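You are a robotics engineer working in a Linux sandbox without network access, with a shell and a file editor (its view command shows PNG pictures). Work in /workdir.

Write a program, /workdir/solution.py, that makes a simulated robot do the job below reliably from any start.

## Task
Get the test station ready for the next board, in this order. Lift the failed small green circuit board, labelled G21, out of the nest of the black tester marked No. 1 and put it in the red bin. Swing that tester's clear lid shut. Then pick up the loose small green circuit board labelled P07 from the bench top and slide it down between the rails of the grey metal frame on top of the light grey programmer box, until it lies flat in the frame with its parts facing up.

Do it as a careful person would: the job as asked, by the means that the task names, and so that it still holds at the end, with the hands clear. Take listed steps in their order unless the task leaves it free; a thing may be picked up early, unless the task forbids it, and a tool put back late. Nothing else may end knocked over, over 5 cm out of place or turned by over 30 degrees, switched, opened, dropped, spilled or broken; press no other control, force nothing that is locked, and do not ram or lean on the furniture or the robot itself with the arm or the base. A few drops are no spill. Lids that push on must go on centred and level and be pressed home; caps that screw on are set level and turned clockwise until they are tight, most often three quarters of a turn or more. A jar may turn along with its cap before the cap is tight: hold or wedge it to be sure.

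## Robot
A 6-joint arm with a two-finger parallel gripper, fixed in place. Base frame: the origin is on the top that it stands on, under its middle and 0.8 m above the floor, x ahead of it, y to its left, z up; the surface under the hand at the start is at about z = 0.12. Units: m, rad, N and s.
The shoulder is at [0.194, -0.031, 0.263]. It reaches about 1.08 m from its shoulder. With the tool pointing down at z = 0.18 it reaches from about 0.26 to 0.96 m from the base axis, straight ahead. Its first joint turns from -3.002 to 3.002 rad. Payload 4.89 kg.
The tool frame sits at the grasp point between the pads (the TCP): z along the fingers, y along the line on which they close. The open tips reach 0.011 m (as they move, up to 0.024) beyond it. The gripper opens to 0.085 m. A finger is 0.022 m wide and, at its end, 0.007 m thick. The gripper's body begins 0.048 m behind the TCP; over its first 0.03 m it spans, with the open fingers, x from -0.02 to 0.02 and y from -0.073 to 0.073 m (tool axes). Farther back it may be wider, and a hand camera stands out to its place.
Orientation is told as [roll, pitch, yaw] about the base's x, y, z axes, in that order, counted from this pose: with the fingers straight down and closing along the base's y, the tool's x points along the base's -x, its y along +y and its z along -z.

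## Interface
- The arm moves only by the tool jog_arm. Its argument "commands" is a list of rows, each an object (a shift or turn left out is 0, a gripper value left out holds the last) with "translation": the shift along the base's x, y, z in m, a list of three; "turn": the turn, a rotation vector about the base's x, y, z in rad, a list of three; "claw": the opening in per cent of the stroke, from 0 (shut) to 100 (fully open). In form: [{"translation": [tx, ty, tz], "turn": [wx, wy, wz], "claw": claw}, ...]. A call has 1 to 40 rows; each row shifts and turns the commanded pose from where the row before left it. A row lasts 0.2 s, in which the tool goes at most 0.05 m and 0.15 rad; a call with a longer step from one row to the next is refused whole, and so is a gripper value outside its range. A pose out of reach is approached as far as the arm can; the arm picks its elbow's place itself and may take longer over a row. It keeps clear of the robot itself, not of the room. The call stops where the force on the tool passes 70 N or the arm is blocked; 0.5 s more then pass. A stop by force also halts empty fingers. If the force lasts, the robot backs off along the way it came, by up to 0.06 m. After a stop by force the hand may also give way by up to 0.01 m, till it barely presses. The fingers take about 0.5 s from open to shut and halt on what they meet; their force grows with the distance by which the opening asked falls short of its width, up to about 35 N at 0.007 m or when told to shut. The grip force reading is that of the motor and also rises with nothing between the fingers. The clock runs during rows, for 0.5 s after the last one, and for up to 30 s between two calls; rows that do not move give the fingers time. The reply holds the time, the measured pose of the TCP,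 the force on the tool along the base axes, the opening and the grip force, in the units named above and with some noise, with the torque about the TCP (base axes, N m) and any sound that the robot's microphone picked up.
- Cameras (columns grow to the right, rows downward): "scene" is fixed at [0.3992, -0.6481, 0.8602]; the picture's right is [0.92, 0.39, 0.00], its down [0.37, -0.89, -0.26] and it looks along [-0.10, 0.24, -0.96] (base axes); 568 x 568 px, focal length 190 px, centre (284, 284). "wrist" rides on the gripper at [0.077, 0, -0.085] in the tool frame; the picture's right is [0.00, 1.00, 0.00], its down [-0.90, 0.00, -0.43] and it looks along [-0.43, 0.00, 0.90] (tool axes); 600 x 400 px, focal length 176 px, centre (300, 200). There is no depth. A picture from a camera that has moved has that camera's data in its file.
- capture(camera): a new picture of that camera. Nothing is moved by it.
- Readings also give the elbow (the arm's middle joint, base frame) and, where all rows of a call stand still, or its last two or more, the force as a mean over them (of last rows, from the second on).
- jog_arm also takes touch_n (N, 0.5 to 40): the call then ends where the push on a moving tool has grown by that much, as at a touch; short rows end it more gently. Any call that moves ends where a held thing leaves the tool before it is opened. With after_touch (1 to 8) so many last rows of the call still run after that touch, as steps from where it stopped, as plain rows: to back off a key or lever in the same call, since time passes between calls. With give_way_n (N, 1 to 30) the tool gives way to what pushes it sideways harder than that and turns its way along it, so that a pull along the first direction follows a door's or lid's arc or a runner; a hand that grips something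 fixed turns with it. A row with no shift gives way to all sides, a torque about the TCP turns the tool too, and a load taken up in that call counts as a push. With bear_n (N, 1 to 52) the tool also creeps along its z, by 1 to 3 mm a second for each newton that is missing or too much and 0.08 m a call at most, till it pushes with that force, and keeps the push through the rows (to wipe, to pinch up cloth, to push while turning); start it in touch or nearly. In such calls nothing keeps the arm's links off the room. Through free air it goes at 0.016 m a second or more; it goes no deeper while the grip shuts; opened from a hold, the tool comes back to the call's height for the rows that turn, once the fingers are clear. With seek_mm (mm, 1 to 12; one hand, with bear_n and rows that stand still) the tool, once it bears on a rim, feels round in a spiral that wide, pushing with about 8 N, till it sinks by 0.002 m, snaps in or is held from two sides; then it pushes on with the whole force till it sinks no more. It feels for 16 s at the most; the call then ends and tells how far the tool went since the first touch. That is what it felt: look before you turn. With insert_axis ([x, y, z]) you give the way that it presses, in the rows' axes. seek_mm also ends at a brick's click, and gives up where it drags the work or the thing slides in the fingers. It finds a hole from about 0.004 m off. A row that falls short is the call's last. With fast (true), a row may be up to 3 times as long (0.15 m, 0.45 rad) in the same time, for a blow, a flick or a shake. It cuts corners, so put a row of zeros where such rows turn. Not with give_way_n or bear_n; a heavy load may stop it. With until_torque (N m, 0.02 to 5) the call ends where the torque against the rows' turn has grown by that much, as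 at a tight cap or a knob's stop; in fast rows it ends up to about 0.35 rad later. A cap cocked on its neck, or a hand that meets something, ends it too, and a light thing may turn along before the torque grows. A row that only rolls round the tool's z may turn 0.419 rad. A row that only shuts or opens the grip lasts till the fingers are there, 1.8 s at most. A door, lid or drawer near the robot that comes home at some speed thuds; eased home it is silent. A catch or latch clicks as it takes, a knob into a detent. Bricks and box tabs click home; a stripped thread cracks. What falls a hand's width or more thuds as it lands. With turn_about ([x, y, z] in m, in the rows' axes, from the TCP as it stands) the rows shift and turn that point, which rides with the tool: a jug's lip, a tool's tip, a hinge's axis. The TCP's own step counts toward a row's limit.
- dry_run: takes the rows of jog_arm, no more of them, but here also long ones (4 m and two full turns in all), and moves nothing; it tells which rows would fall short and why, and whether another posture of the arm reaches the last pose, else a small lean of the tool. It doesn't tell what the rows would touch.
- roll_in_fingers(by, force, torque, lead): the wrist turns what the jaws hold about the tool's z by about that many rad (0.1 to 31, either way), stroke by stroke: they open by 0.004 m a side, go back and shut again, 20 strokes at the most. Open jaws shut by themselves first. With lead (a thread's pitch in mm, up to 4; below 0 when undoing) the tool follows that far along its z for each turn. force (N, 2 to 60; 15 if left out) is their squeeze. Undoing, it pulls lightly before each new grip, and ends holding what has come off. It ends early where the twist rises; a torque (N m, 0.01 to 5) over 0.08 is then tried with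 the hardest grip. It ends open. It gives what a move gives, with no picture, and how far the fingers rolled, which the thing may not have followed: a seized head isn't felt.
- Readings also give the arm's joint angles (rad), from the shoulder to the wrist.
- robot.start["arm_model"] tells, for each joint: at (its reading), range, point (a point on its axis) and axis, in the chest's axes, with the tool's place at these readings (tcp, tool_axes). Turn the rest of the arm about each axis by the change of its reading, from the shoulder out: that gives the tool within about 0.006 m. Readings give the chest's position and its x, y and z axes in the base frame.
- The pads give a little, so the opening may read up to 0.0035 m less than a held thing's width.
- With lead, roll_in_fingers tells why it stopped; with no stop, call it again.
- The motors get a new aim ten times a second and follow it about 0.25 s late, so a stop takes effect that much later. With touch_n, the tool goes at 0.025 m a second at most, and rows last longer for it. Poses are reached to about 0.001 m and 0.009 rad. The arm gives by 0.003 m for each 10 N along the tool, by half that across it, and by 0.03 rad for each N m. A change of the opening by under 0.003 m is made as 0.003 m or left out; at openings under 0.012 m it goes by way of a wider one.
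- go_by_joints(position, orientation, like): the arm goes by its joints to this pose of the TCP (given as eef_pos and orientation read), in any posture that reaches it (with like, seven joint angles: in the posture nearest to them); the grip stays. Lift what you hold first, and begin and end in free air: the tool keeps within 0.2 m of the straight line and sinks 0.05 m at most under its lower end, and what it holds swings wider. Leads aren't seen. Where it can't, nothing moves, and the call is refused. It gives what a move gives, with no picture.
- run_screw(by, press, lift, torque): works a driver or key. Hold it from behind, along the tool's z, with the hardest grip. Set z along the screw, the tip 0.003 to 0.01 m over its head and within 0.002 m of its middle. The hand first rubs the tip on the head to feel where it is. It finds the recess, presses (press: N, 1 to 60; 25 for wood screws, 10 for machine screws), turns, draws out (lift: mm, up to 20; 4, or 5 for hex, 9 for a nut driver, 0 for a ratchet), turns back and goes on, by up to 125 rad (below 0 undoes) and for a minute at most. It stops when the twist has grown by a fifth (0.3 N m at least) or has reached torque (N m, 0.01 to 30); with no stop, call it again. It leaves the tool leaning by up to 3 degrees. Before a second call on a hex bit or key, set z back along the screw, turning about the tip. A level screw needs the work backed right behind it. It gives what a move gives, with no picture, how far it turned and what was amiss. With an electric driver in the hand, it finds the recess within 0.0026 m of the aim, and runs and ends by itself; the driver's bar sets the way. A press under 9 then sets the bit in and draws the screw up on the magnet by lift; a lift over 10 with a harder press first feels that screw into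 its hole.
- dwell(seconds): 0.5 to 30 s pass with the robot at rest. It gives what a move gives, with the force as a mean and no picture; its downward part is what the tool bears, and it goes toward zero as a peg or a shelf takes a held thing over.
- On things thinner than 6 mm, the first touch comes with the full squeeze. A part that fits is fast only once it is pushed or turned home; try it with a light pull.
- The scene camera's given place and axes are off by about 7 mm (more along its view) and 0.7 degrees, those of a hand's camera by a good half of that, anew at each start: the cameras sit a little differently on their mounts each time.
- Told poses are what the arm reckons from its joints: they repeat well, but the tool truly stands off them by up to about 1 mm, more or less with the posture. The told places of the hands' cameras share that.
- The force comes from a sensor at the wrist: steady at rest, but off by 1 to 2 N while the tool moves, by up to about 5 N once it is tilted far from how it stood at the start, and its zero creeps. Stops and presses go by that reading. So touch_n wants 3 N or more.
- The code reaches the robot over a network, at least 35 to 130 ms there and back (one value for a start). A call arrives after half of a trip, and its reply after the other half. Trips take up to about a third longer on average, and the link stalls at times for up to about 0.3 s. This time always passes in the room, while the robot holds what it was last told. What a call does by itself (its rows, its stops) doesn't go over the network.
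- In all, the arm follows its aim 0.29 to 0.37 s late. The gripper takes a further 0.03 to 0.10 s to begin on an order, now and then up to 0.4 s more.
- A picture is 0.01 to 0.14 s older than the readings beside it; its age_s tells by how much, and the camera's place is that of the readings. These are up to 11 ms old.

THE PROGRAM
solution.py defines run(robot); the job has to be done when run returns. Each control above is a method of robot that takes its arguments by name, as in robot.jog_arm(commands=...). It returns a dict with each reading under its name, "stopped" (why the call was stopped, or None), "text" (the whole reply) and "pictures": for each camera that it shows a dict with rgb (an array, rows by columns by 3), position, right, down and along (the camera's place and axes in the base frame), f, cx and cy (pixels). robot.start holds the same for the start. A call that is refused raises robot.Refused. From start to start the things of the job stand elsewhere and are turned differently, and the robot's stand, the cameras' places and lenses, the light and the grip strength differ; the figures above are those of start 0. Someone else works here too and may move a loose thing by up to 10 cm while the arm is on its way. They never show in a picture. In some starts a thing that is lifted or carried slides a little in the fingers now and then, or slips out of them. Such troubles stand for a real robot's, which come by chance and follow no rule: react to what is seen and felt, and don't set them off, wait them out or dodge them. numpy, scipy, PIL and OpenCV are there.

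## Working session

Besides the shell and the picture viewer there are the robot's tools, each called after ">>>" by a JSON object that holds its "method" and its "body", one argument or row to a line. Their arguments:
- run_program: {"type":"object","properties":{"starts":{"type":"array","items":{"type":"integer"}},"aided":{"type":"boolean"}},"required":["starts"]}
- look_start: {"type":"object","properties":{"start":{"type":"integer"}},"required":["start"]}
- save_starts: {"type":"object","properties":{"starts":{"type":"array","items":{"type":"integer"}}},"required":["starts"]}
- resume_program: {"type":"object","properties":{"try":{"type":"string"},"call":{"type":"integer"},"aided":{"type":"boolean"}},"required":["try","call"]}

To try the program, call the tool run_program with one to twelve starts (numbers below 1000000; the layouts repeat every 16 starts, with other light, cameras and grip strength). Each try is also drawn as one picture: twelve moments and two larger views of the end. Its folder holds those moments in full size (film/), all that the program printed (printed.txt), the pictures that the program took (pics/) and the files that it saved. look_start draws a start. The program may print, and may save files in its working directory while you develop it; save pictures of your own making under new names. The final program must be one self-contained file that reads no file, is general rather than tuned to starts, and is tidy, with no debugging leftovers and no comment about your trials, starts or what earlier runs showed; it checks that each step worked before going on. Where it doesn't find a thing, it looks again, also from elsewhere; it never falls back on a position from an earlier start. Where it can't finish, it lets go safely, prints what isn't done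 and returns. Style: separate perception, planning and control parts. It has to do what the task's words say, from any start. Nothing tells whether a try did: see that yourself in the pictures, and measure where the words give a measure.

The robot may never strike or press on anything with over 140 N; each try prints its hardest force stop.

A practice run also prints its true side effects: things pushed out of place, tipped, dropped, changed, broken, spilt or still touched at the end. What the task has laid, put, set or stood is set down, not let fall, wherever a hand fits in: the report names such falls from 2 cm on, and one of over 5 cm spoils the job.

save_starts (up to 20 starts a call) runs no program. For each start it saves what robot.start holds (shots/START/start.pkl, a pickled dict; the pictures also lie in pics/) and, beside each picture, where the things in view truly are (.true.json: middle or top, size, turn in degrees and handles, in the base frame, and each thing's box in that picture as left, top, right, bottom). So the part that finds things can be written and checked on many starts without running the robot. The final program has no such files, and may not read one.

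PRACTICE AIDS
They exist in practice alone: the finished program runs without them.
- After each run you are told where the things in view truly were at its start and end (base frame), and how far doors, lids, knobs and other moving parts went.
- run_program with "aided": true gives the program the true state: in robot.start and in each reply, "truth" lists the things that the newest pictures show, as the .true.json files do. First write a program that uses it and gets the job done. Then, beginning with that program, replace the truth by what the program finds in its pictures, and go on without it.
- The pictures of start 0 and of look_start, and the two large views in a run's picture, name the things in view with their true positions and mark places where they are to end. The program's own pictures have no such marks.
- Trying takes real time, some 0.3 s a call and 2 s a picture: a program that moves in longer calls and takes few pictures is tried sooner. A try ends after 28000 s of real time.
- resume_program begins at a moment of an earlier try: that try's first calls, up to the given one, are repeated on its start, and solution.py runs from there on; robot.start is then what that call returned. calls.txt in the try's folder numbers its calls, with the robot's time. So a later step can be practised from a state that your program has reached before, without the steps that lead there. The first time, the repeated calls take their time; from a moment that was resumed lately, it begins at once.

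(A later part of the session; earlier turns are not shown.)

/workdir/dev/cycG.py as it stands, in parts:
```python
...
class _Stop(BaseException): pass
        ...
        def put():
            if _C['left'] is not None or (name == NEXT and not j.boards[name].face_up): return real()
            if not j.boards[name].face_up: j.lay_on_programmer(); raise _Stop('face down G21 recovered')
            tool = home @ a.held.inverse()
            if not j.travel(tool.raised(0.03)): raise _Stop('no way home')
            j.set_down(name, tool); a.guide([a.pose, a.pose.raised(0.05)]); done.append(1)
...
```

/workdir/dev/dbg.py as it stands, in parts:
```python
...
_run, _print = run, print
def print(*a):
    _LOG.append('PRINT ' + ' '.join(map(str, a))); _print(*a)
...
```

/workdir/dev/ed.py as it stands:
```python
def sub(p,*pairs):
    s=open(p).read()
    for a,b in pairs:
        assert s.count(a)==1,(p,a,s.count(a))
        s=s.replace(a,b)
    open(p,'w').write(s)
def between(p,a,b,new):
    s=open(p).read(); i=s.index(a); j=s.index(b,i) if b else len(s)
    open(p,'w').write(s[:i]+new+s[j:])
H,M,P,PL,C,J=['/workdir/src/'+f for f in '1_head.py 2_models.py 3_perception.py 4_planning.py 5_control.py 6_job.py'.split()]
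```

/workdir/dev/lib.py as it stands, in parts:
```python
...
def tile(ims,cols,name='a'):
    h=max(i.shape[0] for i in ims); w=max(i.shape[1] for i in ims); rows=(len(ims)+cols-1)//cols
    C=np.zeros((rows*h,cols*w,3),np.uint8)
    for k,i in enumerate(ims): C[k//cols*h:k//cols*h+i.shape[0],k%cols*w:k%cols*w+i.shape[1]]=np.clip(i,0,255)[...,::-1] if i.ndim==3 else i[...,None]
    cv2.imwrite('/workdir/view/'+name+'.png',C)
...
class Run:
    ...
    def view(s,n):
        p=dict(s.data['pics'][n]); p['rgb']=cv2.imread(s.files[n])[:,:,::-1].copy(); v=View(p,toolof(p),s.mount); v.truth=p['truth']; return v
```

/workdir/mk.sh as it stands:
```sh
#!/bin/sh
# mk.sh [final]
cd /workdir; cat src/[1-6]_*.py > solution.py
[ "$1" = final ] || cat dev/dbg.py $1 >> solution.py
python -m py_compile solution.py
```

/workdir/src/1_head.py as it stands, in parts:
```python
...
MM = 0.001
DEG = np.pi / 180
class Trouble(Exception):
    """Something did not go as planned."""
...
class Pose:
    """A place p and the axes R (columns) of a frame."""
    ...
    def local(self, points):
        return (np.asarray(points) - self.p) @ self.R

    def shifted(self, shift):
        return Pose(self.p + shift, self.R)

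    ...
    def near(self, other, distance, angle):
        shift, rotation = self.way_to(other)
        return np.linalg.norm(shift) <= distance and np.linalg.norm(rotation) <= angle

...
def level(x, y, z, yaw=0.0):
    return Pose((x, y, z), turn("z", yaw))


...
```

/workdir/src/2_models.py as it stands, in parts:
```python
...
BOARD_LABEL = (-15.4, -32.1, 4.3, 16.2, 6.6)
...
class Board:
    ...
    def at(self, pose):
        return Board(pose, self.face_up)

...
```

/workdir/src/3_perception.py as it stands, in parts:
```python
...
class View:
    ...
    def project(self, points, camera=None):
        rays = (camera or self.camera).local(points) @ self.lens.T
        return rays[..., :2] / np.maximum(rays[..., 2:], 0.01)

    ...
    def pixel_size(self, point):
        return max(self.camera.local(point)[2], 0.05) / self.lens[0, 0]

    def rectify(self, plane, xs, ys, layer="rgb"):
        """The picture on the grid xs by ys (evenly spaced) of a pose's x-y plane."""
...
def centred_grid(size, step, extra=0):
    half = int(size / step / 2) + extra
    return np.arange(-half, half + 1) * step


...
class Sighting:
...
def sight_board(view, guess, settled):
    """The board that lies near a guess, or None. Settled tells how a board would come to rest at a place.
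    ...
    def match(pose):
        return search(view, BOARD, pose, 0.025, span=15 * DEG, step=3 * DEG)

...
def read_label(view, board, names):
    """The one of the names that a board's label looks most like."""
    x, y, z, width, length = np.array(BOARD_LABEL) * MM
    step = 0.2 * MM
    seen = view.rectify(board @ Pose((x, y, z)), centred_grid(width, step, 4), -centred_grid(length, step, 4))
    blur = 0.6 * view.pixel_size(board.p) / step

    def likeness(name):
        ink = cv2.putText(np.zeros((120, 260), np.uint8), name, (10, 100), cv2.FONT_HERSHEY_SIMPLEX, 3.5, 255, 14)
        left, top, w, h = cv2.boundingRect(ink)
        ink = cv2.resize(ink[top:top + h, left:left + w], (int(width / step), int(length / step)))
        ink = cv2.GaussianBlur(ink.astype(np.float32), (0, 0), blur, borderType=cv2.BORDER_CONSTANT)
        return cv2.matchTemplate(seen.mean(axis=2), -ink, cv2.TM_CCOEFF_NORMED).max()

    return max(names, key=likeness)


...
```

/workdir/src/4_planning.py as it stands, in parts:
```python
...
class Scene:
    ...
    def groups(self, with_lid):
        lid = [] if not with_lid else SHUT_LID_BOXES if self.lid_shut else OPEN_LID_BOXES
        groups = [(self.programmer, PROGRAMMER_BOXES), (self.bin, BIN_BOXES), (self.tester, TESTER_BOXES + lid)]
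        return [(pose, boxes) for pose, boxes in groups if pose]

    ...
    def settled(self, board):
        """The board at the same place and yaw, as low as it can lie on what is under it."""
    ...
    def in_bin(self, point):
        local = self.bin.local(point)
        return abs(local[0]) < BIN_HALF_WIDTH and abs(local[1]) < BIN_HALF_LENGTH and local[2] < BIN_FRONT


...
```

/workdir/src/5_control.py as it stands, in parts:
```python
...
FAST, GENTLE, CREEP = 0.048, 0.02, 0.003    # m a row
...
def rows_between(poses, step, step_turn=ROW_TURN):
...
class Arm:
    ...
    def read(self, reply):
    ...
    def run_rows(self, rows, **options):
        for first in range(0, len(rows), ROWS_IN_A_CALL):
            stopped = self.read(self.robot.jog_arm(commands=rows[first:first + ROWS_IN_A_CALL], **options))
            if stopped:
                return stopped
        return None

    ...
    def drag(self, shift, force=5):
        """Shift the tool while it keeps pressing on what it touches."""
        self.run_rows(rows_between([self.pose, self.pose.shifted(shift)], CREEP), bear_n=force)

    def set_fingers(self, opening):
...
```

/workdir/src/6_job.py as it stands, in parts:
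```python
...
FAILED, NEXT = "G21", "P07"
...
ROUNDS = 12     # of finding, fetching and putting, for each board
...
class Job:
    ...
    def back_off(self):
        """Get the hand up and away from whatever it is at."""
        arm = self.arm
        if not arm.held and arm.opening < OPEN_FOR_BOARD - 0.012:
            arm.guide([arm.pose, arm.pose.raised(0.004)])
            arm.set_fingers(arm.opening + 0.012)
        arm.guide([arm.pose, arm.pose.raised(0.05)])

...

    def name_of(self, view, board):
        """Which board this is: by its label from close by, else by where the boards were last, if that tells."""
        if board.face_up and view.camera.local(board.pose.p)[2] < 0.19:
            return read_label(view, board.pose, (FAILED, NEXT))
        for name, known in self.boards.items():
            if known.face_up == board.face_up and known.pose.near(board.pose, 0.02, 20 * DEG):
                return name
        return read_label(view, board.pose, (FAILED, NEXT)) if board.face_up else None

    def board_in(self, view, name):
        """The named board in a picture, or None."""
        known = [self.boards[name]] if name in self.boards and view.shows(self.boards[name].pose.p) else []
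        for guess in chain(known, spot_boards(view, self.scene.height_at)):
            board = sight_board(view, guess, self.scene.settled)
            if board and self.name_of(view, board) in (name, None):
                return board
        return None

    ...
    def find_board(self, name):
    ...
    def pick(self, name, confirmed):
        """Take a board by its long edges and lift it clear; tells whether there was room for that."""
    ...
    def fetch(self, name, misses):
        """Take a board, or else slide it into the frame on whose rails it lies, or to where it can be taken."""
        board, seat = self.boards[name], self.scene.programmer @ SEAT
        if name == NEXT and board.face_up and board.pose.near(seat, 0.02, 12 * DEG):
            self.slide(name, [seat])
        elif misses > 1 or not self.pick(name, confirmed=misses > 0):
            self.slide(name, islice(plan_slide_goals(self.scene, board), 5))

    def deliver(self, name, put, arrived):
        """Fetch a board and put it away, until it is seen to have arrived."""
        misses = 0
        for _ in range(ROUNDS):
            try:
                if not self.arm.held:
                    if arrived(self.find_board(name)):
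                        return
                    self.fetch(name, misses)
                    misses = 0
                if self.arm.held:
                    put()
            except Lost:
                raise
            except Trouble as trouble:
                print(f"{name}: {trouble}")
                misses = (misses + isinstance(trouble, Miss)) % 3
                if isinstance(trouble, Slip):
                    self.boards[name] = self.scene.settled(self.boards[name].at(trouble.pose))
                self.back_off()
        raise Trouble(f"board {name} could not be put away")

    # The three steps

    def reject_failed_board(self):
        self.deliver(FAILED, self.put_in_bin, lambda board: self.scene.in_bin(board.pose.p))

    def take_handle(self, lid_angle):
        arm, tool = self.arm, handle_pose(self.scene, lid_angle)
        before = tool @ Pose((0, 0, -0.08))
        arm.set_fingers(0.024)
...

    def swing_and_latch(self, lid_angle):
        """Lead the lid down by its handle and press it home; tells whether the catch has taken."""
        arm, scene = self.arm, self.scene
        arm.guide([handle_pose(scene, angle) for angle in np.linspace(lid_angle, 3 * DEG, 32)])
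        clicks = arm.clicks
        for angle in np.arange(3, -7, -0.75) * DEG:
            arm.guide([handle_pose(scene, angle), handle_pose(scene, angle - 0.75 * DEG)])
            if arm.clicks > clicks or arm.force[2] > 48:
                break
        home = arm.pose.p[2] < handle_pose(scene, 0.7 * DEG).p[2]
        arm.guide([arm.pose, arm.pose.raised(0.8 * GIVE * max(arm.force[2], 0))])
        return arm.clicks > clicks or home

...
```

```bash
cd /workdir; awk '/CYCLE 1/{p=1} p' runs/027_start38/log.txt | grep -v "^  #.*\(t=\|dry\)" | cut -c1-170 | head -60
```

```text
CYCLE 1
  #96 pic c [0.113, -0.779, 0.147] 180.0  r [0.484, -0.047, 0.063] 51.0  c [0.387, -0.236, 0.005] -96.0 
sight_board(F<0.1128 -0.7789 0.1420 yaw 179.4 tilt 0.0>) -> F<0.1128 -0.7789 0.1420 yaw 179.4 tilt 0.0>
read_label(<0.1128 -0.7789 0.1420 yaw 179.4 tilt 0.0>, [G21, P07]) -> G21
find_board(G21) -> F<0.1128 -0.7789 0.1420 yaw 179.4 tilt 0.0>
  #101 pic c [0.113, -0.779, 0.147] 180.0  r [0.484, -0.047, 0.063] 51.0  c [0.387, -0.236, 0.005] -96.0 
sight_board(F<0.1128 -0.7789 0.1420 yaw 179.4 tilt 0.0>) -> F<0.1130 -0.7789 0.1420 yaw 179.4 tilt 0.0>
read_label(<0.1130 -0.7789 0.1420 yaw 179.4 tilt 0.0>, [G21, P07]) -> G21
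  #103 pic c [0.113, -0.779, 0.147] 180.0  r [0.484, -0.047, 0.063] 51.0  c [0.387, -0.236, 0.005] -96.0 
sight_board(F<0.1130 -0.7789 0.1420 yaw 179.4 tilt 0.0>) -> F<0.1128 -0.7786 0.1420 yaw 179.3 tilt 0.0>
read_label(<0.1128 -0.7786 0.1420 yaw 179.3 tilt 0.0>, [G21, P07]) -> G21
feel(<0.1131 -0.7585 0.1581 yaw -90.7 tilt 168.0>) -> 0.0007
  #109 pic c [0.113, -0.779, 0.172] 180.0  r [0.484, -0.047, 0.063] 51.0  c [0.387, -0.236, 0.005] -96.0 
sight_held_board(<0.1128 -0.7783 0.1662 yaw 179.3 tilt 0.0>) -> <0.1128 -0.7786 0.1662 yaw 179.3 tilt 0.2>
pick(G21) -> True
DROP row 3 of 10
put_in_bin RAISED the board slipped out of the fingers
PRINT G21: the board slipped out of the fingers
  #115 pic c [0.142, -0.634, 0.133] -158.0 10 r [0.484, -0.047, 0.063] 51.0  c [0.387, -0.236, 0.005] -96.0 
sight_board(F<0.1722 -0.5567 0.2000 yaw 179.3 tilt 0.0>) -> None
sight_board(F<0.4304 -0.6617 0.1800 yaw 171.0 tilt 0.0>) -> None
sight_board(F<0.1394 -0.6407 0.1210 yaw -153.0 tilt 0.0>) -> None
sight_board(F<0.2294 -0.5207 0.2040 yaw -63.0 tilt 0.0>) -> None
sight_board(F<0.3674 -0.6797 0.0000 yaw 27.0 tilt 0.0>) -> None
sight_board(F<0.3044 -0.5447 0.0000 yaw 63.0 tilt 0.0>) -> None
sight_board(F<0.2384 -0.5987 0.1210 yaw -54.0 tilt 0.0>) -> None
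sight_board(B<0.2384 -0.5417 0.2040 yaw 90.0 tilt 0.0>) -> None
sight_board(B<0.1184 -0.3977 0.2000 yaw 117.0 tilt 0.0>) -> None
  #118 pic c [0.142, -0.634, 0.133] -158.0 10 r [0.484, -0.047, 0.063] 51.0  c [0.387, -0.236, 0.005] -96.0 
sight_board(F<0.1722 -0.5567 0.2000 yaw 179.3 tilt 0.0>) -> None
sight_board(F<0.1402 -0.6385 0.1210 yaw -153.0 tilt 0.0>) -> F<0.1414 -0.6354 0.1271 yaw -156.9 tilt 9.5>
read_label(<0.1414 -0.6354 0.1271 yaw -156.9 tilt 9.5>, [G21, P07]) -> P07
sight_board(F<0.4372 -0.6865 0.0000 yaw 153.0 tilt 0.0>) -> None
sight_board(F<0.3892 -0.4495 0.0920 yaw 153.0 tilt 0.0>) -> None
sight_board(F<0.3682 -0.5755 0.2780 yaw -45.0 tilt 0.0>) -> None
sight_board(F<0.2932 -0.8185 0.0000 yaw 153.0 tilt 0.0>) -> None
sight_board(F<0.1912 -0.4735 0.2000 yaw -45.0 tilt 0.0>) -> None
sight_board(B<-0.0008 -0.8065 0.1500 yaw -27.0 tilt 0.0>) -> None
sight_board(B<0.0652 -0.7375 0.1320 yaw -18.0 tilt 0.0>) -> None
sight_board(B<0.2182 -0.5245 0.2040 yaw 18.0 tilt 0.0>) -> None
  #121 pic c [0.142, -0.634, 0.133] -158.0 10 r [0.484, -0.047, 0.063] 51.0  c [0.387, -0.236, 0.005] -96.0 
sight_board(F<0.1722 -0.5567 0.2000 yaw 179.3 tilt 0.0>) -> None
sight_board(F<0.1422 -0.6385 0.1210 yaw -153.0 tilt 0.0>) -> F<0.1416 -0.6355 0.1272 yaw -157.0 tilt 9.5>
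read_label(<0.1416 -0.6355 0.1272 yaw -157.0 tilt 9.5>, [G21, P07]) -> P07
sight_board(F<-0.0858 -0.6925 0.1210 yaw -144.0 tilt 0.0>) -> None
sight_board(F<0.2832 -0.5665 0.2000 yaw -18.0 tilt 0.0>) -> None
sight_board(F<0.3192 -0.3325 0.0000 yaw -126.0 tilt 0.0>) -> None
sight_board(F<0.2262 -0.5215 0.2040 yaw -72.0 tilt 0.0>) -> None
sight_board(F<0.2892 -0.6565 0.0000 yaw 144.0 tilt 0.0>) -> None
sight_board(B<-0.0288 -0.6655 0.1210 yaw -63.0 tilt 0.0>) -> None
  #126 pic c [0.142, -0.634, 0.133] -158.0 10 r [0.484, -0.047, 0.063] 51.0  c [0.387, -0.236, 0.005] -96.0 
sight_board(F<0.1722 -0.5567 0.2000 yaw 179.3 tilt 0.0>) -> None
sight_board(F<0.1424 -0.6364 0.1210 yaw -153.0 tilt 0.0>) -> F<0.1414 -0.6354 0.1272 yaw -156.9 tilt 9.5>
read_label(<0.1414 -0.6354 0.1272 yaw -156.9 tilt 9.5>, [G21, P07]) -> G21
find_board(G21) -> F<0.1414 -0.6354 0.1272 yaw -156.9 tilt 9.5>
  #133 pic c [0.142, -0.634, 0.133] -158.0 10 r [0.484, -0.047, 0.063] 51.0  c [0.387, -0.236, 0.005] -96.0 
sight_board(F<0.1414 -0.6354 0.1272 yaw -156.9 tilt 9.5>) -> F<0.1421 -0.6358 0.1279 yaw -157.7 tilt 9.5>
read_label(<0.1421 -0.6358 0.1279 yaw -157.7 tilt 9.5>, [G21, P07]) -> P07
pick RAISED this is board P07
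PRINT G21: this is board P07
```

```bash
cd /workdir; awk '/CYCLE 0/{p=1} p' runs/027_start35/log.txt | grep -v "^  #.*\(dry\)" | cut -c1-170 | sed -n 12,75p
```

```text
  #34 pic c [0.164, -0.778, 0.147] 180.0  r [0.362, 0.022, 0.063] 132.0  c [0.405, -0.171, 0.005] 120.0 
sight_board(F<0.1642 -0.7780 0.1420 yaw 179.7 tilt 0.0>) -> F<0.1642 -0.7779 0.1420 yaw 179.7 tilt 0.0>
read_label(<0.1642 -0.7779 0.1420 yaw 179.7 tilt 0.0>, [G21, P07]) -> G21
  #35 t=44.6 n=1 [0.1651, -0.7584, 0.1835] [0, -12, -90] F[-0.2, -0.1, 0.4] op 0.0672 
  #36 t=47.1 n=9 [0.1643, -0.7575, 0.1583] [0, -12, -90] F[-0.2, 0.4, 0.3] op 0.0672 
feel(<0.1643 -0.7578 0.1581 yaw -90.3 tilt 168.0>) -> 0.0003
  #37 t=48.0 n=1 [0.1642, -0.7574, 0.1611] [0, -12, -90] F[-0.5, 0.0, -0.5] op 0.0672 
  #38 t=49.7 n=1 [0.1642, -0.7574, 0.1616] [0, -12, -90] F[-0.1, 0.9, 0.8] op 0.0559 
  #39 t=51.4 n=5 [0.1643, -0.7575, 0.1862] [0, -12, -90] F[-0.5, 0.0, -1.4] op 0.0559 
  #40 pic c [0.164, -0.778, 0.172] 180.0  r [0.362, 0.022, 0.063] 132.0  c [0.405, -0.171, 0.005] 120.0 
sight_held_board(<0.1643 -0.7780 0.1666 yaw 179.7 tilt 0.0>) -> <0.1644 -0.7780 0.1666 yaw 179.6 tilt 0.4>
pick(G21) -> True
  #42 t=53.5 n=5 [0.1733, -0.6677, 0.1803] [0, -12, -90] F[-0.4, -0.4, -0.6] op 0.0559 
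DROP row 4 of 10
  #44 t=55.9 n=8 [0.2316, -0.5033, 0.2602] [0, -12, -90] F[-0.1, 0.1, -0.1] op 0.0648 
put_in_bin RAISED the board slipped out of the fingers
PRINT G21: the board slipped out of the fingers
  #45 t=57.2 n=3 [0.2311, -0.5029, 0.31] [0, -12, -90] F[-0.2, 1.0, -0.5] op 0.0648 
  #46 pic c [0.181, -0.619, 0.125] 87.0 174 r [0.362, 0.022, 0.063] 132.0  c [0.405, -0.171, 0.005] 120.0 
sight_board(F<0.2316 -0.5237 0.2060 yaw 179.7 tilt 13.5>) -> None
sight_board(F<0.4802 -0.3836 0.0600 yaw -171.0 tilt 0.0>) -> None
sight_board(F<0.2792 -0.5186 0.2040 yaw -72.0 tilt 0.0>) -> None
sight_board(F<0.3902 -0.5156 0.0920 yaw -171.0 tilt 0.0>) -> None
sight_board(F<0.4472 -0.4136 0.0920 yaw -126.0 tilt 0.0>) -> None
sight_board(F<0.3662 -0.3086 0.0000 yaw 18.0 tilt 0.0>) -> None
sight_board(F<0.3302 -0.4436 0.2120 yaw 144.0 tilt 0.0>) -> None
sight_board(B<0.3812 -0.6176 0.2780 yaw 54.0 tilt 0.0>) -> None
sight_board(B<0.1142 -0.6866 0.1320 yaw -18.0 tilt 0.0>) -> None
sight_board(B<0.1652 -0.3596 0.2000 yaw 108.0 tilt 0.0>) -> None
sight_board(B<0.3062 -0.3596 0.2000 yaw 108.0 tilt 0.0>) -> None
  #48 t=61.4 n=5 [0.2323, -0.5909, 0.3005] [0, 0, -90] F[-0.5, -0.2, 0.4] op 0.0648 
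  #49 pic c [0.181, -0.619, 0.125] 87.0 174 r [0.362, 0.022, 0.063] 132.0  c [0.405, -0.171, 0.005] 120.0 
sight_board(F<0.2316 -0.5237 0.2060 yaw 179.7 tilt 13.5>) -> None
sight_board(F<0.3912 -0.5350 0.0920 yaw 18.0 tilt 0.0>) -> None
sight_board(F<0.4812 -0.7840 0.0000 yaw -9.0 tilt 0.0>) -> None
sight_board(F<0.3972 -0.6370 0.2780 yaw -117.0 tilt 0.0>) -> None
sight_board(F<0.4182 -0.7600 0.0000 yaw -45.0 tilt 0.0>) -> None
sight_board(F<0.4062 -0.4450 0.0920 yaw -144.0 tilt 0.0>) -> None
sight_board(F<0.4182 -0.6850 0.0000 yaw 144.0 tilt 0.0>) -> None
sight_board(B<0.1752 -0.6400 0.1210 yaw 90.0 tilt 0.0>) -> B<0.1764 -0.6388 0.1266 yaw 90.0 tilt 12.4>
find_board(G21) -> B<0.1764 -0.6388 0.1266 yaw 90.0 tilt 12.4>
pick(G21) -> False
  #55 t=65.6 n=1 [0.2324, -0.5908, 0.3004] [0, 0, -90] F[-0.7, -0.6, 0.5] op 0.0 
  #56 t=67.3 n=5 [0.1854, -0.6371, 0.2174] [0, 0, -90] F[-0.1, 0.4, 0.7] op 0.0 
  #57 t=68.6 n=3 [0.187, -0.6373, 0.1771] [0, 0, -90] F[-0.3, 0.2, 0.4] op 0.0 
  #58 t=71.2 n=10 [0.1859, -0.6379, 0.154] [0, 0, -90] F[0.2, 0.1, 1.6] op 0.0 stopped in row 10: the force on the tool changed by as much as was asked; the commanded pos
feel(<0.1864 -0.6373 0.1473 yaw -90.0 tilt 180.0>) -> 0.0068
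  #59 t=74.1 n=11 [0.186, -0.6508, 0.1536] [0, 4, -90] F[-3.0, 54.5, 12.0] op 0.0 
  #60 t=75.4 n=3 [0.1859, -0.6671, 0.2147] [0, 0, -90] F[-0.5, -0.3, 0.0] op 0.0 
slide(G21, <itertools.islice object at 0x7f83204006) -> None
  #61 pic c [0.181, -0.63, 0.125] 88.0 174 r [0.362, 0.022, 0.063] 132.0  c [0.405, -0.171, 0.005] 120.0 
sight_board(B<0.1764 -0.6688 0.1320 yaw 90.0 tilt 0.0>) -> None
sight_board(F<0.2511 -0.6446 0.1210 yaw -81.0 tilt 0.0>) -> None
sight_board(F<0.2571 -0.8516 0.1210 yaw -45.0 tilt 0.0>) -> None
sight_board(F<-0.0909 -0.4916 0.0000 yaw -126.0 tilt 0.0>) -> None
sight_board(F<0.3681 -0.8396 0.0000 yaw 117.0 tilt 0.0>) -> None
sight_board(F<0.3321 -0.6176 0.0000 yaw 108.0 tilt 0.0>) -> None
sight_board(F<-0.0099 -0.5186 0.0000 yaw 108.0 tilt 0.0>) -> None
sight_board(B<0.4551 -0.6176 0.0920 yaw -171.0 tilt 0.0>) -> None
sight_board(B<0.1821 -0.6296 0.1210 yaw -90.0 tilt 0.0>) -> B<0.1832 -0.6289 0.1210 yaw -92.0 tilt 0.0>
find_board(G21) -> B<0.1832 -0.6289 0.1210 yaw -92.0 tilt 0.0>
pick(G21) -> False
  #67 t=79.2 n=1 [0.1859, -0.6671, 0.2152] [0, 0, -90] F[-0.3, -0.4, -0.2] op 0.0 
  #68 t=80.7 n=4 [0.1729, -0.6285, 0.2115] [0, 0, -90] F[0.2, -0.5, 0.9] op 0.0 
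```

```bash
cd /workdir; cat > dev/t1.py <<'E'
exec(open('/workdir/dev/lib.py').read())
r=Run('027_start38'); q=Run('027_start35')
P=level(0.1421,-0.6358,0.1279,-157.7*DEG)
ims=[]
for n in (118,121,126,133):
    v=r.view(n); b=sight_board(v,Board(level(0.1402,-0.6385,0.121,-153*DEG)),r.scene.settled)
    u,w=v.project(b.pose.p).astype(int); print(n,v.camera.local(b.pose.p))
    ims.append(cv2.resize(v.rgb[max(w-67,0):w+67,u-100:u+100],(600,400),interpolation=cv2.INTER_CUBIC))
tile(ims+[q.view(49).rgb,q.view(61).rgb],2)
E
python dev/t1.py
```

```text
118 [-0.0263 -0.034   0.2629]
121 [ 0.0803 -0.0797  0.2418]
126 [-0.0769 -0.1323  0.2164]Traceback (most recent call last):
  File "/workdir/dev/t1.py", line 7, in <module>
    u,w=v.project(b.pose.p).astype(int); print(n,v.camera.local(b.pose.p))
                  ^^^^^^
AttributeError: 'NoneType' object has no attribute 'pose'
```

View /workdir/view/a.png

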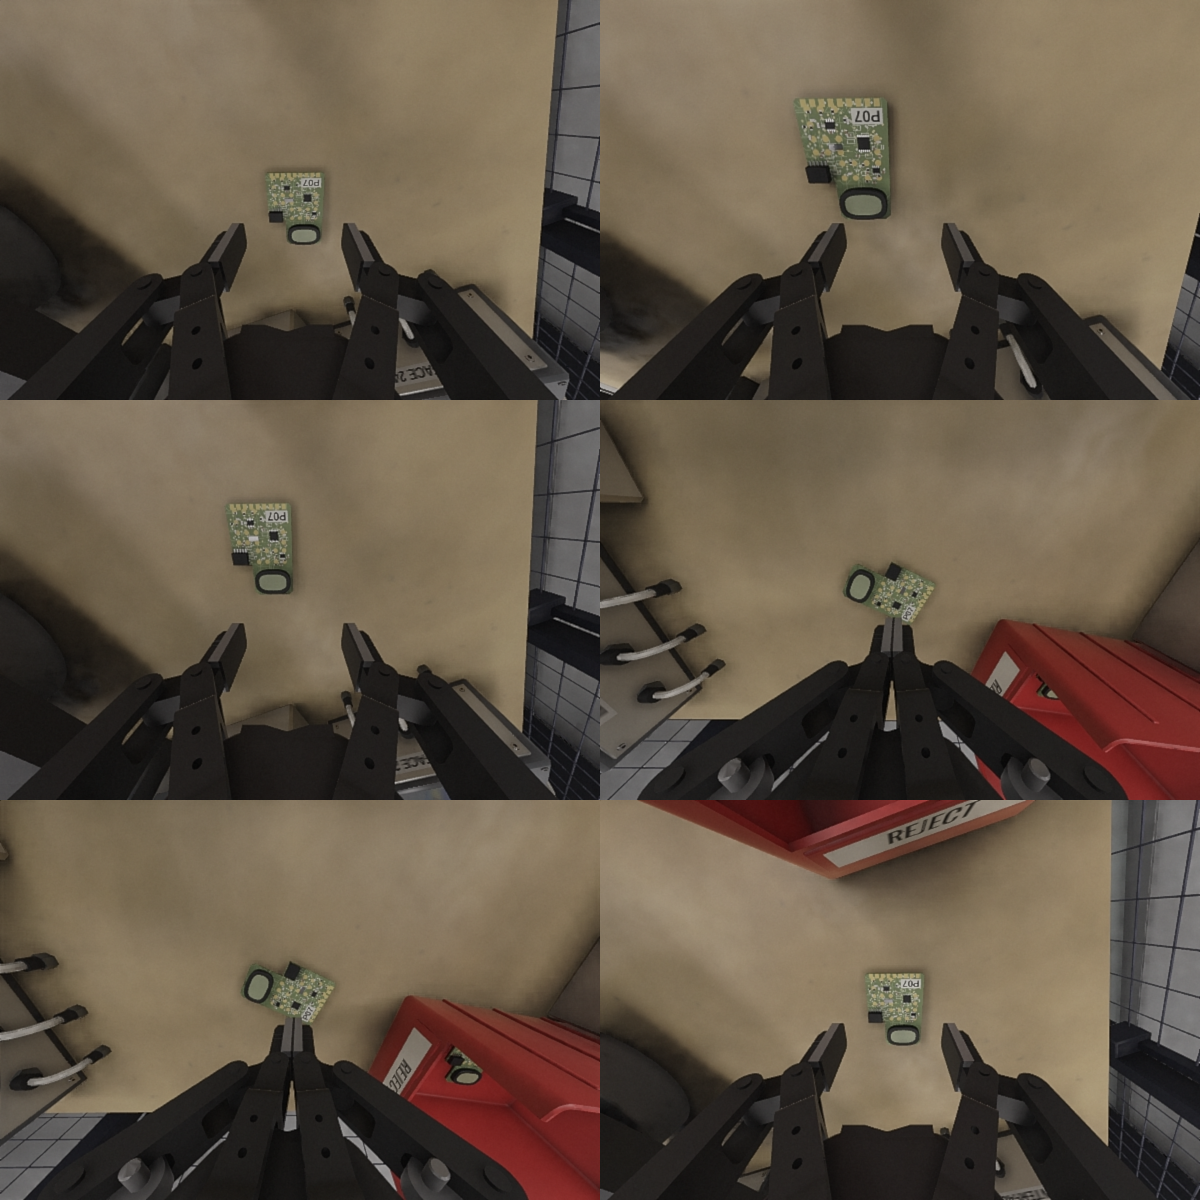

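```bash
cd /workdir; cat > dev/t1.py <<'E'
exec(open('/workdir/dev/lib.py').read())
r=Run('027_start38'); q=Run('027_start35')
P=level(0.1421,-0.6358,0.1279,-157.7*DEG)
ims=[]
for n in (118,133):
    v=r.view(n)
    u,w=v.project(P.p).astype(int); print(n,v.camera.local(P.p))
    ims.append(cv2.resize(v.rgb[max(w-67,0):w+67,u-100:u+100],(600,400),interpolation=cv2.INTER_CUBIC))
tile(ims+[q.view(49).rgb,q.view(61).rgb],2)
E
python dev/t1.py
```

```text
118 [-0.0257 -0.0333  0.2623]
133 [ 0.0013 -0.0291  0.16  ]
```

View /workdir/view/a.png

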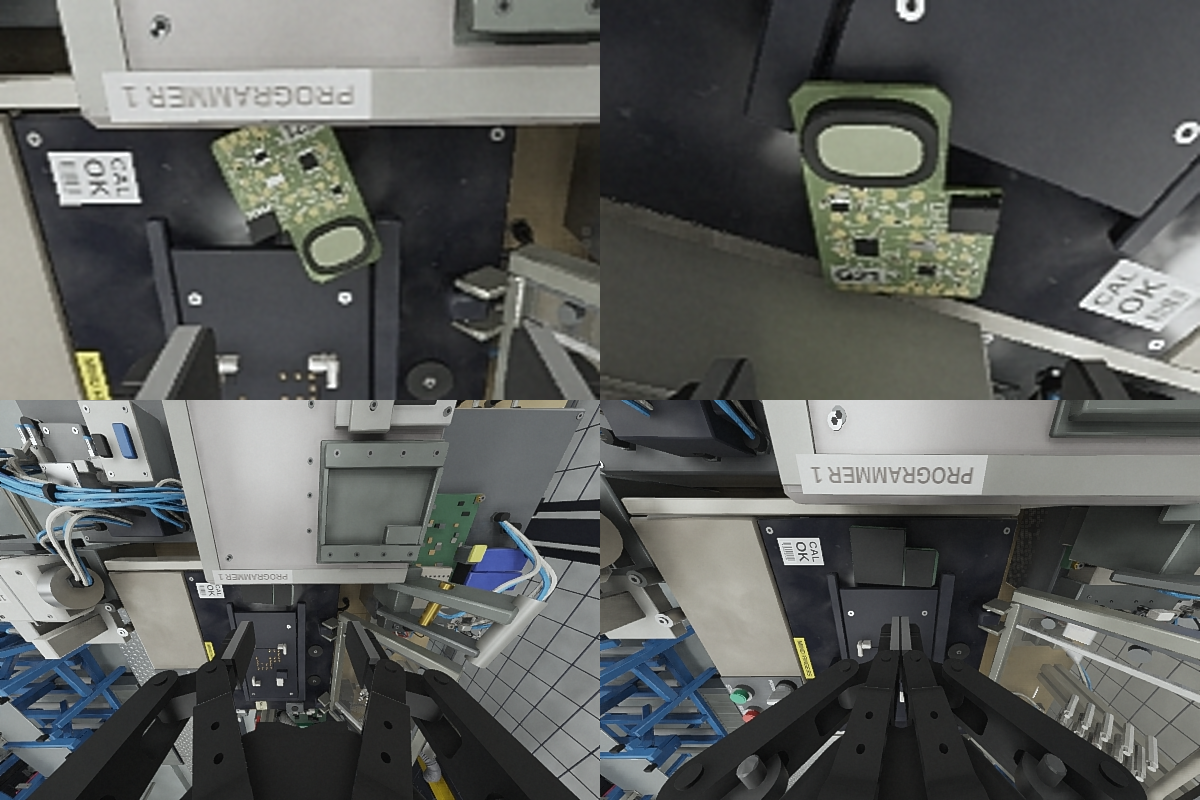

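```bash
cd /workdir; awk '/CYCLE 0/{p=1} p' runs/027_start35/log.txt | grep "find_board\|n=11 \|n=21 \|n=31 \|n=4[01] \| pic " | cut -c1-110 | sed -n 8,70p
```

```text
find_board(G21) -> B<0.1764 -0.6388 0.1266 yaw 90.0 tilt 12.4>
  #59 t=74.1 n=11 [0.186, -0.6508, 0.1536] [0, 4, -90] F[-3.0, 54.5, 12.0] op 0.0 
  #61 pic c [0.181, -0.63, 0.125] 88.0 174 r [0.362, 0.022, 0.063] 132.0  c [0.405, -0.171, 0.005] 120.0 
find_board(G21) -> B<0.1832 -0.6289 0.1210 yaw -92.0 tilt 0.0>
  #70 t=84.2 n=11 [0.1734, -0.6289, 0.154] [0, 0, -90] F[-0.2, -0.8, 1.1] op 0.0 stopped in row 9: the force o
  #71 t=89.1 n=21 [0.1126, -0.629, 0.1481] [0, 0, -90] F[0.2, 0.4, 0.6] op 0.0 
  #73 pic c [0.164, -0.631, 0.125] 92.0 174 r [0.362, 0.022, 0.063] 132.0  c [0.405, -0.171, 0.005] 120.0 
find_board(G21) -> B<0.1658 -0.6294 0.1210 yaw -90.0 tilt 0.0>
  #82 t=99.4 n=11 [0.1553, -0.6452, 0.1533] [0, 0, -90] F[-0.6, -0.6, 0.9] op 0.0 stopped in row 9: the force 
  #85 pic c [0.162, -0.626, 0.125] 97.0 174 r [0.362, 0.022, 0.063] 132.0  c [0.405, -0.171, 0.005] 120.0 
find_board(G21) -> B<0.1650 -0.6262 0.1210 yaw -81.0 tilt 0.0>
  #94 t=110.0 n=11 [0.1582, -0.6432, 0.1535] [0, 0, -90] F[-0.5, -0.7, 1.0] op 0.0 stopped in row 9: the force
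  #97 pic c [0.16, -0.621, 0.125] 103.0 174 r [0.362, 0.022, 0.063] 132.0  c [0.405, -0.171, 0.005] 120.0 
find_board(G21) -> B<0.1624 -0.6215 0.1210 yaw -77.0 tilt 0.0>
  #107 t=123.3 n=11 [0.1241, -0.6239, 0.1512] [0, 0, -90] F[2.3, 1.1, 4.3] op 0.0 
  #109 pic c [0.159, -0.621, 0.125] 107.0 174 r [0.362, 0.022, 0.063] 132.0  c [0.405, -0.171, 0.005] 120.0 
  #112 pic c [0.159, -0.621, 0.125] 107.0 174 r [0.362, 0.022, 0.063] 132.0  c [0.405, -0.171, 0.005] 120.0 
find_board(G21) -> B<0.1587 -0.6205 0.1210 yaw -72.0 tilt 0.0>
  #121 t=135.9 n=11 [0.1492, -0.6238, 0.1542] [0, 0, -90] F[-0.1, -0.3, 1.2] op 0.0 stopped in row 9: the forc
  #122 t=138.8 n=11 [0.1196, -0.6236, 0.1506] [0, 0, -90] F[0.6, 0.1, 1.7] op 0.0 
  #124 pic c [0.158, -0.62, 0.125] 110.0 174 r [0.362, 0.022, 0.063] 132.0  c [0.405, -0.171, 0.005] 120.0 
  #127 pic c [0.158, -0.62, 0.125] 110.0 174 r [0.362, 0.022, 0.063] 132.0  c [0.405, -0.171, 0.005] 120.0 
  #130 pic c [0.158, -0.62, 0.125] 110.0 174 r [0.362, 0.022, 0.063] 132.0  c [0.405, -0.171, 0.005] 120.0 
find_board(G21) -> B<0.1590 -0.6190 0.1210 yaw -70.0 tilt 0.0>
  #140 t=164.7 n=11 [0.1198, -0.6224, 0.1515] [0, 0, -90] F[0.9, -0.2, 2.7] op 0.0 
  #142 pic c [0.158, -0.62, 0.125] 110.0 174 r [0.362, 0.022, 0.063] 132.0  c [0.405, -0.171, 0.005] 120.0 
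  #145 pic c [0.158, -0.62, 0.125] 110.0 174 r [0.362, 0.022, 0.063] 132.0  c [0.405, -0.171, 0.005] 120.0 
  #148 pic c [0.158, -0.62, 0.125] 110.0 174 r [0.362, 0.022, 0.063] 132.0  c [0.405, -0.171, 0.005] 120.0 
find_board(G21) -> B<0.1587 -0.6189 0.1210 yaw -70.0 tilt 0.0>
  #158 t=190.4 n=11 [0.1199, -0.6225, 0.1522] [0, 0, -90] F[2.0, -0.3, 3.6] op 0.0 
  #160 pic c [0.158, -0.62, 0.125] 110.0 174 r [0.362, 0.022, 0.063] 132.0  c [0.405, -0.171, 0.005] 120.0 
  #163 pic c [0.158, -0.62, 0.125] 110.0 174 r [0.362, 0.022, 0.063] 132.0  c [0.405, -0.171, 0.005] 120.0 
  #166 pic c [0.158, -0.62, 0.125] 110.0 174 r [0.362, 0.022, 0.063] 132.0  c [0.405, -0.171, 0.005] 120.0 
find_board(G21) -> B<0.1594 -0.6183 0.1210 yaw -70.0 tilt 0.0>
  #176 t=215.7 n=11 [0.1215, -0.622, 0.1527] [0, 0, -90] F[1.6, 0.0, 2.0] op 0.0 
  #178 pic c [0.157, -0.62, 0.125] 111.0 174 r [0.362, 0.022, 0.063] 132.0  c [0.405, -0.171, 0.005] 120.0 
  #181 pic c [0.157, -0.62, 0.125] 111.0 174 r [0.362, 0.022, 0.063] 132.0  c [0.405, -0.171, 0.005] 120.0 
  #184 pic c [0.157, -0.62, 0.125] 111.0 174 r [0.362, 0.022, 0.063] 132.0  c [0.405, -0.171, 0.005] 120.0 
find_board(G21) -> B<0.1585 -0.6178 0.1210 yaw -64.0 tilt 0.0>
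  #194 t=241.0 n=21 [0.0889, -0.6223, 0.144] [0, 0, -90] F[-0.2, -0.4, 1.1] op 0.0 
  #196 pic c [0.157, -0.62, 0.125] 111.0 174 r [0.362, 0.022, 0.063] 132.0  c [0.405, -0.171, 0.005] 120.0 
find_board(G21) -> B<0.1537 -0.6201 0.1210 yaw -74.0 tilt 0.0>
  #205 t=250.8 n=11 [0.1443, -0.6232, 0.154] [0, 0, -90] F[-0.4, 0.1, 1.5] op 0.0 stopped in row 9: the force 
  #206 t=253.7 n=11 [0.1142, -0.6228, 0.1519] [0, 0, -90] F[0.9, -0.4, 3.1] op 0.0 
```

```bash
cd /workdir; cat > dev/t_label.py <<'E'
exec(open('/workdir/dev/lib.py').read())
def scores(view, board):
    x, y, z, width, length = np.array(BOARD_LABEL) * MM
    step = 0.2 * MM
    seen = view.rectify(board @ Pose((x, y, z)), centred_grid(width, step, 4), -centred_grid(length, step, 4))
    blur = 0.6 * view.pixel_size(board.p) / step
    def likeness(name):
        ink = cv2.putText(np.zeros((120, 260), np.uint8), name, (10, 100), cv2.FONT_HERSHEY_SIMPLEX, 3.5, 255, 14)
        left, top, w, h = cv2.boundingRect(ink)
        ink = cv2.resize(ink[top:top + h, left:left + w], (int(width / step), int(length / step)))
        ink = cv2.GaussianBlur(ink.astype(np.float32), (0, 0), blur, borderType=cv2.BORDER_CONSTANT)
        return cv2.matchTemplate(seen.mean(axis=2), -ink, cv2.TM_CCOEFF_NORMED).max()
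    return likeness('G21'),likeness('P07')
import os
out=[]
for d in sorted(glob.glob('/workdir/runs/02[0-7]_*')):
    d=os.path.basename(d)
    try: r=Run(d)
    except Exception as e: continue
    n=None; lid=False
    L=open(r.d+'log.txt').read().split('\n')
    cycP=any('P07:' in l or 'find_board(P07' in l for l in L) and not any('find_board(G21' in l for l in L)
    for l in L:
        m=re.match(r'  #(\d+) pic',l)
        if m: n=int(m[1])
        if l.startswith('swing_and'): lid=True
        m=re.match(r'read_label\(<(\S+) (\S+) (\S+) yaw (\S+) tilt (\S+)>.*-> (\w+)',l)
        if m and n in r.files:
            x,y,z,yaw,t=map(float,m.groups()[:5]); v=r.view(n); p=level(x,y,z,yaw*DEG)
            if t>1:
                b=sight_board(v,Board(p),r.scene.settled)
                if not b: continue
                p=b.pose
            g,q=scores(v,p)
            inbin=r.scene.bin and r.scene.in_bin(p.p)
            true='G21' if inbin or (z>0.1 and not lid and not cycP) else 'P07'
            a,b=(g,q) if true=='G21' else (q,g)
            out.append((v.camera.local(p.p)[2],a,b,true,d,n))
pickle.dump(out,open('/workdir/dev/label.pkl','wb'))
A=np.array([o[:3] for o in out]); print(len(A))
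for lo,hi in ((0,.14),(.14,.19),(.19,.25),(.25,.32),(.32,1)):
    B=A[(A[:,0]>=lo)&(A[:,0]<hi)]
    if len(B): print(lo,hi,len(B),'right',np.percentile(B[:,1],[0,5,50]),'margin',np.percentile(B[:,1]-B[:,2],[0,5,50]))
for o in out:
    if o[1]-o[2]<0.03: print('%.2f %.2f %.2f'%o[:3],*o[3:])
E
python dev/t_label.py
```

```text
311
0 0.14 6 right [0.5646 0.6343 0.849 ] margin [0.2758 0.3491 0.6078]
0.14 0.19 235 right [0.4193 0.483  0.8058] margin [0.1669 0.1849 0.5673]
0.19 0.25 19 right [0.094  0.4155 0.6111] margin [-0.2868  0.0917  0.3688]
0.25 0.32 15 right [0.1877 0.2926 0.7242] margin [-0.2469 -0.1509  0.3864]
0.32 1 36 right [0.6366 0.6779 0.7932] margin [0.1668 0.2154 0.3255]
0.32 0.34 0.45 G21 027_start33 315
0.26 0.19 0.43 G21 027_start38 118
0.24 0.09 0.38 G21 027_start38 121
```

```bash
cd /workdir; cat > dev/t2.py <<'E'
import glob,re
for f in sorted(glob.glob('/workdir/runs/*/log.txt')):
    L=open(f).read().split('\n'); last=None; drop=False; t0=None
    for i,l in enumerate(L):
        if l.startswith('DROP'): drop=True
        if l.startswith('pick(') and 'True' in l:
            drop=False
            for k in range(i,0,-1):
                m=re.match(r'  #\d+ t=(\S+) n=\d+ (\[.*?\])',L[k])
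                if m: t0=(float(m[1]),m[2]); break
        if l.startswith('PRINT') and 'slipped' in l and not drop:
            for k in range(i,0,-1):
                m=re.match(r'  #\d+ t=(\S+) n=(\d+) (\[.*?\]).* op \S+ (.*)',L[k])
                if m: print(f.split('/')[-2],l[6:9],t0,'->',m[1],m[2],m[3],m[4][:25]); break
E
python dev/t2.py
```

```text
012_start4 G21 None -> 59.6 26 [0.3402, 0.0142, 0.2553] stopped in row 21: the he
017_start4 G21 (51.5, '[0.1143, -0.7072, 0.19]') -> 59.7 26 [0.366, -0.0353, 0.255] stopped in row 19: the he
017_start4 P07 (159.2, '[0.3698, -0.2249, 0.0502]') -> 161.5 19 [0.3698, -0.2251, 0.2123] stopped in row 5: the hel
017_start8 P07 (125.5, '[0.3767, -0.1966, 0.0501]') -> 129.9 36 [0.3576, -0.2816, 0.2574] stopped in row 16: the he
017_start8 P07 (163.1, '[0.4016, -0.2177, 0.0501]') -> 165.0 28 [0.4013, -0.2174, 0.1687] stopped in row 4: the hel
017_start8 P07 (183.5, '[0.3929, -0.216, 0.0501]') -> 185.8 28 [0.3932, -0.2159, 0.2292] stopped in row 6: the hel
019_start17 G21 (56.6, '[0.0635, -0.7588, 0.1864]') -> 59.0 5 [0.0739, -0.6675, 0.18] stopped in row 5: the hel
019_start19 G21 None -> 52.2 5 [0.1641, -0.7588, 0.1862] stopped in row 5: the hel
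019_start19 G21 (120.0, '[0.1635, -0.7584, 0.1861]') -> 122.1 5 [0.1754, -0.668, 0.1802] stopped in row 5: the hel
019_start20 G21 (94.9, '[0.1132, -0.7082, 0.1867]') -> 97.3 5 [0.1237, -0.6187, 0.1794] stopped in row 5: the hel
020_start27 P07 (125.9, '[0.3698, -0.2369, 0.045]') -> 129.6 40 [0.3694, -0.2368, 0.16] stopped in row 13: the he
020_start33 G21 (51.4, '[0.0655, -0.7575, 0.1865]') -> 55.5 10 [0.126, -0.522, 0.2596] stopped in row 7: the hel
021_start33 G21 (197.5, '[0.1552, -0.7723, 0.1726]') -> 199.8 8 [0.0756, -0.6688, 0.2144] stopped in row 8: the hel
022_start35 P07 (120.2, '[0.4199, -0.1644, 0.0449]') -> 122.5 21 [0.42, -0.1644, 0.0655] stopped in row 6: the hel
022_start35 P07 (404.3, '[0.3401, -0.243, 0.0474]') -> 406.5 13 [0.3331, -0.2744, 0.2654] stopped in row 8: the hel
022_start35 P07 (426.0, '[0.3268, -0.2178, 0.0474]') -> 427.7 16 [0.3269, -0.2175, 0.2128] stopped in row 5: the hel
022_start37 P07 (210.5, '[0.3848, -0.1321, 0.0446]') -> 213.8 17 [0.3848, -0.132, 0.0449] stopped in row 11: the he
026_start36 G21 (57.2, '[0.1141, -0.7075, 0.1867]') -> 67.5 26 [0.3436, 0.0525, 0.2603] stopped in row 23: the he
027_start33 G21 (111.5, '[0.0657, -0.7572, 0.1876]') -> 131.0 5 [0.0652, -0.7585, 0.1852] stopped in row 5: the hel
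027_start33 G21 (111.5, '[0.0657, -0.7572, 0.1876]') -> 147.5 5 [0.0592, -0.7464, 0.1885] stopped in row 5: the hel
027_start37 G21 (300.2, '[0.1153, -0.708, 0.1864]') -> 302.3 5 [0.1245, -0.6167, 0.1801] stopped in row 5: the hel
027_start37 G21 (340.0, '[0.121, -0.6527, 0.1873]') -> 342.0 4 [0.1144, -0.7065, 0.1924] stopped in row 4: the hel
```

```bash
cd /workdir; cat > dev/e.py <<'E'
exec(open('/workdir/dev/ed.py').read())
sub(P,('''"""The one of the names that a board's label looks most like."""''','''"""The one of the names that a board's label looks most like; None if it cannot be read."""'''),
("""    return max(names, key=likeness)
""","""    best, name = max((likeness(name), name) for name in names)
    return name if best > 0.5 else None
"""))
between(J,"    def name_of","    def board_in",'''    def name_of(self, view, board):
        """Which board this is, by its label or else by where it lies; None if neither tells."""
        label = read_label(view, board.pose, (FAILED, NEXT)) if board.face_up else None
        unmoved = (name for name, known in self.boards.items()
                   if known.face_up == board.face_up and known.pose.near(board.pose, 0.02, 20 * DEG))
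        return label or next(unmoved, FAILED if self.scene.in_bin(board.pose.p) else None)

''')
sub(C,('''        """Shift the tool while it keeps pressing on what it touches."""
        self.run_rows(rows_between([self.pose, self.pose.shifted(shift)], CREEP), bear_n=force)
''','''        """Shift the tool while it keeps pressing on what it touches, till something stands in the way."""
        self.run_rows(rows_between([self.pose, self.pose.shifted(shift)], CREEP), bear_n=force, touch_n=12)
'''))
E
python dev/e.py; cat x.sh dev/x1.py; cat > dev/x2.py <<'E'
def _run(robot):
    rep = robot.jog_arm(commands=[dict(translation=[0, -0.003, 0])] * 10, bear_n=5, touch_n=12)
    _print(rep['text'])
    rep = robot.jog_arm(commands=[dict(translation=[-0.003, 0, 0])] * 10, bear_n=5, touch_n=12)
    _print(rep['text'])
E
./mk.sh dev/x2.py
```

```text
#!/bin/sh
# x.sh RUN xN : experiment build with the calibration of RUN
cd /workdir; python dev/ctx.py $1 > dev/ctx_out.py; cat src/[1-6]_*.py dev/dbg.py dev/ctx_out.py dev/$2.py > solution.py; python -m py_compile solution.py
def _run(robot):
    j = _job(robot)
    j.boards[FAILED] = Board(level(0.1261, -0.542, 0.2, np.pi))
    j.reject_failed_board(); j.shut_lid(); j.load_programmer(); j.finish()
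```

>>> {"method": "resume_program", "body": {
  "try": "027_start35",
  "call": 58,
  "aided": true
}}

```text
start 35: the program ran to its end; ended at 76 s after 2 calls; force stops 0; side effects: tester a nest is still touched; board g is still touched; board g was dropped, not set down; circuit board was let fall 12 cm into its place; picture: runs/028_start35/film.png
truly, at the start (base frame, m): circuit board middle [0.164, -0.778, 0.147], turned 180.0 degrees; reject bin middle [0.362, 0.022, 0.063], turned 132.0 degrees; far tester lid middle [0.35, -0.777, 0.202], turned to 128.0 degrees (shut 0.0, open 128.0); circuit board middle [0.405, -0.171, 0.005], turned 120.0 degrees; programmer nest top [0.301, -0.512, 0.204], turned -90.0 degrees
truly, at the end (base frame, m): circuit board middle [0.165, -0.629, 0.125], turned 88.0 degrees; reject bin middle [0.362, 0.022, 0.063], turned 132.0 degrees; far tester lid middle [0.35, -0.777, 0.202], turned to 128.0 degrees (shut 0.0, open 128.0); circuit board middle [0.405, -0.171, 0.005], turned 120.0 degrees; programmer nest top [0.301, -0.512, 0.204], turned -90.0 degrees; far tester probe nest middle [0.175, -0.766, 0.129], slid to -0.0 (shut 0.0, open 0.004); far tester power switch middle [0.026, -0.813, 0.136], turned to 90.0 degrees (shut 0.0, open 90.0); far tester start button middle [-0.038, -0.822, 0.131], slid to -0.0 (shut 0.0, open 0.004); far tester reset button middle [-0.038, -0.868, 0.131], slid to -0.0 (shut 0.0, open 0.004); thing middle [0.45, -0.772, 0.045], turned 180.0 degrees; turner head middle [-0.225, -0.616, 0.154], turned to 0.0 degrees (shut 0.0, open 180.0); turner jaw middle [-0.242, -0.567, 0.155], slid to -0.0 (shut 0.0, open 0.009); tray clamp pad middle [0.282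, -0.951, 0.439], slid to -0.0 (shut 0.0, open 0.02)
truly, parts that move: far tester lid turns from 0 (shut) to 128 (open) degrees: 128 at the start, 128 to 128 on the way, 128 at the end; far tester probe nest slides from 0 (shut) to 4 (open) mm: -0 at the start, -0 to -0 on the way, -0 at the end; far tester power switch turns from 0 (shut) to 90 (open) degrees: 90 at the start, 90 to 90 on the way, 90 at the end; tray clamp pad slides from 0 (shut) to 20 (open) mm: -0 at the start, -0 to -0 on the way, -0 at the end; near tester lid turns from 0 (shut) to 128 (open) degrees: 128 at the start, 128 to 128 on the way, 128 at the end; near tester probe nest slides from 0 (shut) to 4 (open) mm: -0 at the start, -0 to -0 on the way, -0 at the end; near tester power switch turns from 0 (shut) to 90 (open) degrees: 90 at the start, 90 to 90 on the way, 90 at the end; far tester start button slides from 0 (shut) to 4 (open) mm: -0 at the start, -0 to -0 on the way, -0 at the end
time: 73.0
eef_pos: [0.1859, -0.6494, 0.1541]
orientation: [0.002, 0.01, -1.569]
force: [-0.1, 1.1, 1.6]
moment: [0.0, -0.04, 0.02]
opening: 0.0
gripper_force: 27.1
joint angles: [-1.585, 0.567, 0.0, 1.611, 2.169, 1.569, -0.016]
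elbow: [0.064, -0.229, 0.6211]
joints allow a turn about the tool's z of: [2.967, -2.967]
chest position: [-0.0001, 0.0001, 0.263]
chest axes: [[1.0, 0.0, 0.0], [0.0, 1.0, 0.0], [0.0, 0.0, 1.0]]
stopped in row 7: the force on the tool changed by as much as was asked; the commanded pose now lies on the row's line, as far along as the tool got
time: 75.7
eef_pos: [0.1559, -0.6492, 0.1529]
orientation: [0.005, 0.012, -1.569]
force: [1.7, 1.6, 2.8]
moment: [0.0, -0.09, 0.03]
opening: 0.0
gripper_force: 26.9
joint angles: [-1.632, 0.56, 0.0, 1.628, 2.176, 1.567, -0.063]
elbow: [0.053, -0.2261, 0.623]
joints allow a turn about the tool's z of: [2.967, -2.967]
chest position: [-0.0001, 0.0001, 0.263]
chest axes: [[1.0, 0.0, 0.0], [0.0, 1.0, -0.0001], [0.0, 0.0001, 1.0]]
```

```bash
cd /workdir; cat > dev/e.py <<'E'
exec(open('/workdir/dev/ed.py').read())
between(J,"    def deliver","    # The three steps",'''    def deliver(self, name, put, arrived):
        """Fetch a board and put it away, until it is seen to have arrived."""
        misses, broken_off = 0, False
        for _ in range(ROUNDS):
            try:
                if broken_off:
                    broken_off = False
                    self.back_off()
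                if not self.arm.held:
                    if arrived(self.find_board(name)):
                        return
                    self.fetch(name, misses)
                    misses = 0
                if self.arm.held:
                    put()
            except Lost:
                raise
            except Trouble as trouble:
                print(f"{name}: {trouble}")
                misses, broken_off = (misses + isinstance(trouble, Miss)) % 3, True
                if isinstance(trouble, Slip):
                    self.boards[name] = self.scene.settled(self.boards[name].at(trouble.pose))
        raise Trouble(f"board {name} could not be put away")

''')
E
python dev/e.py; ./mk.sh
```

```text
(no output)
```

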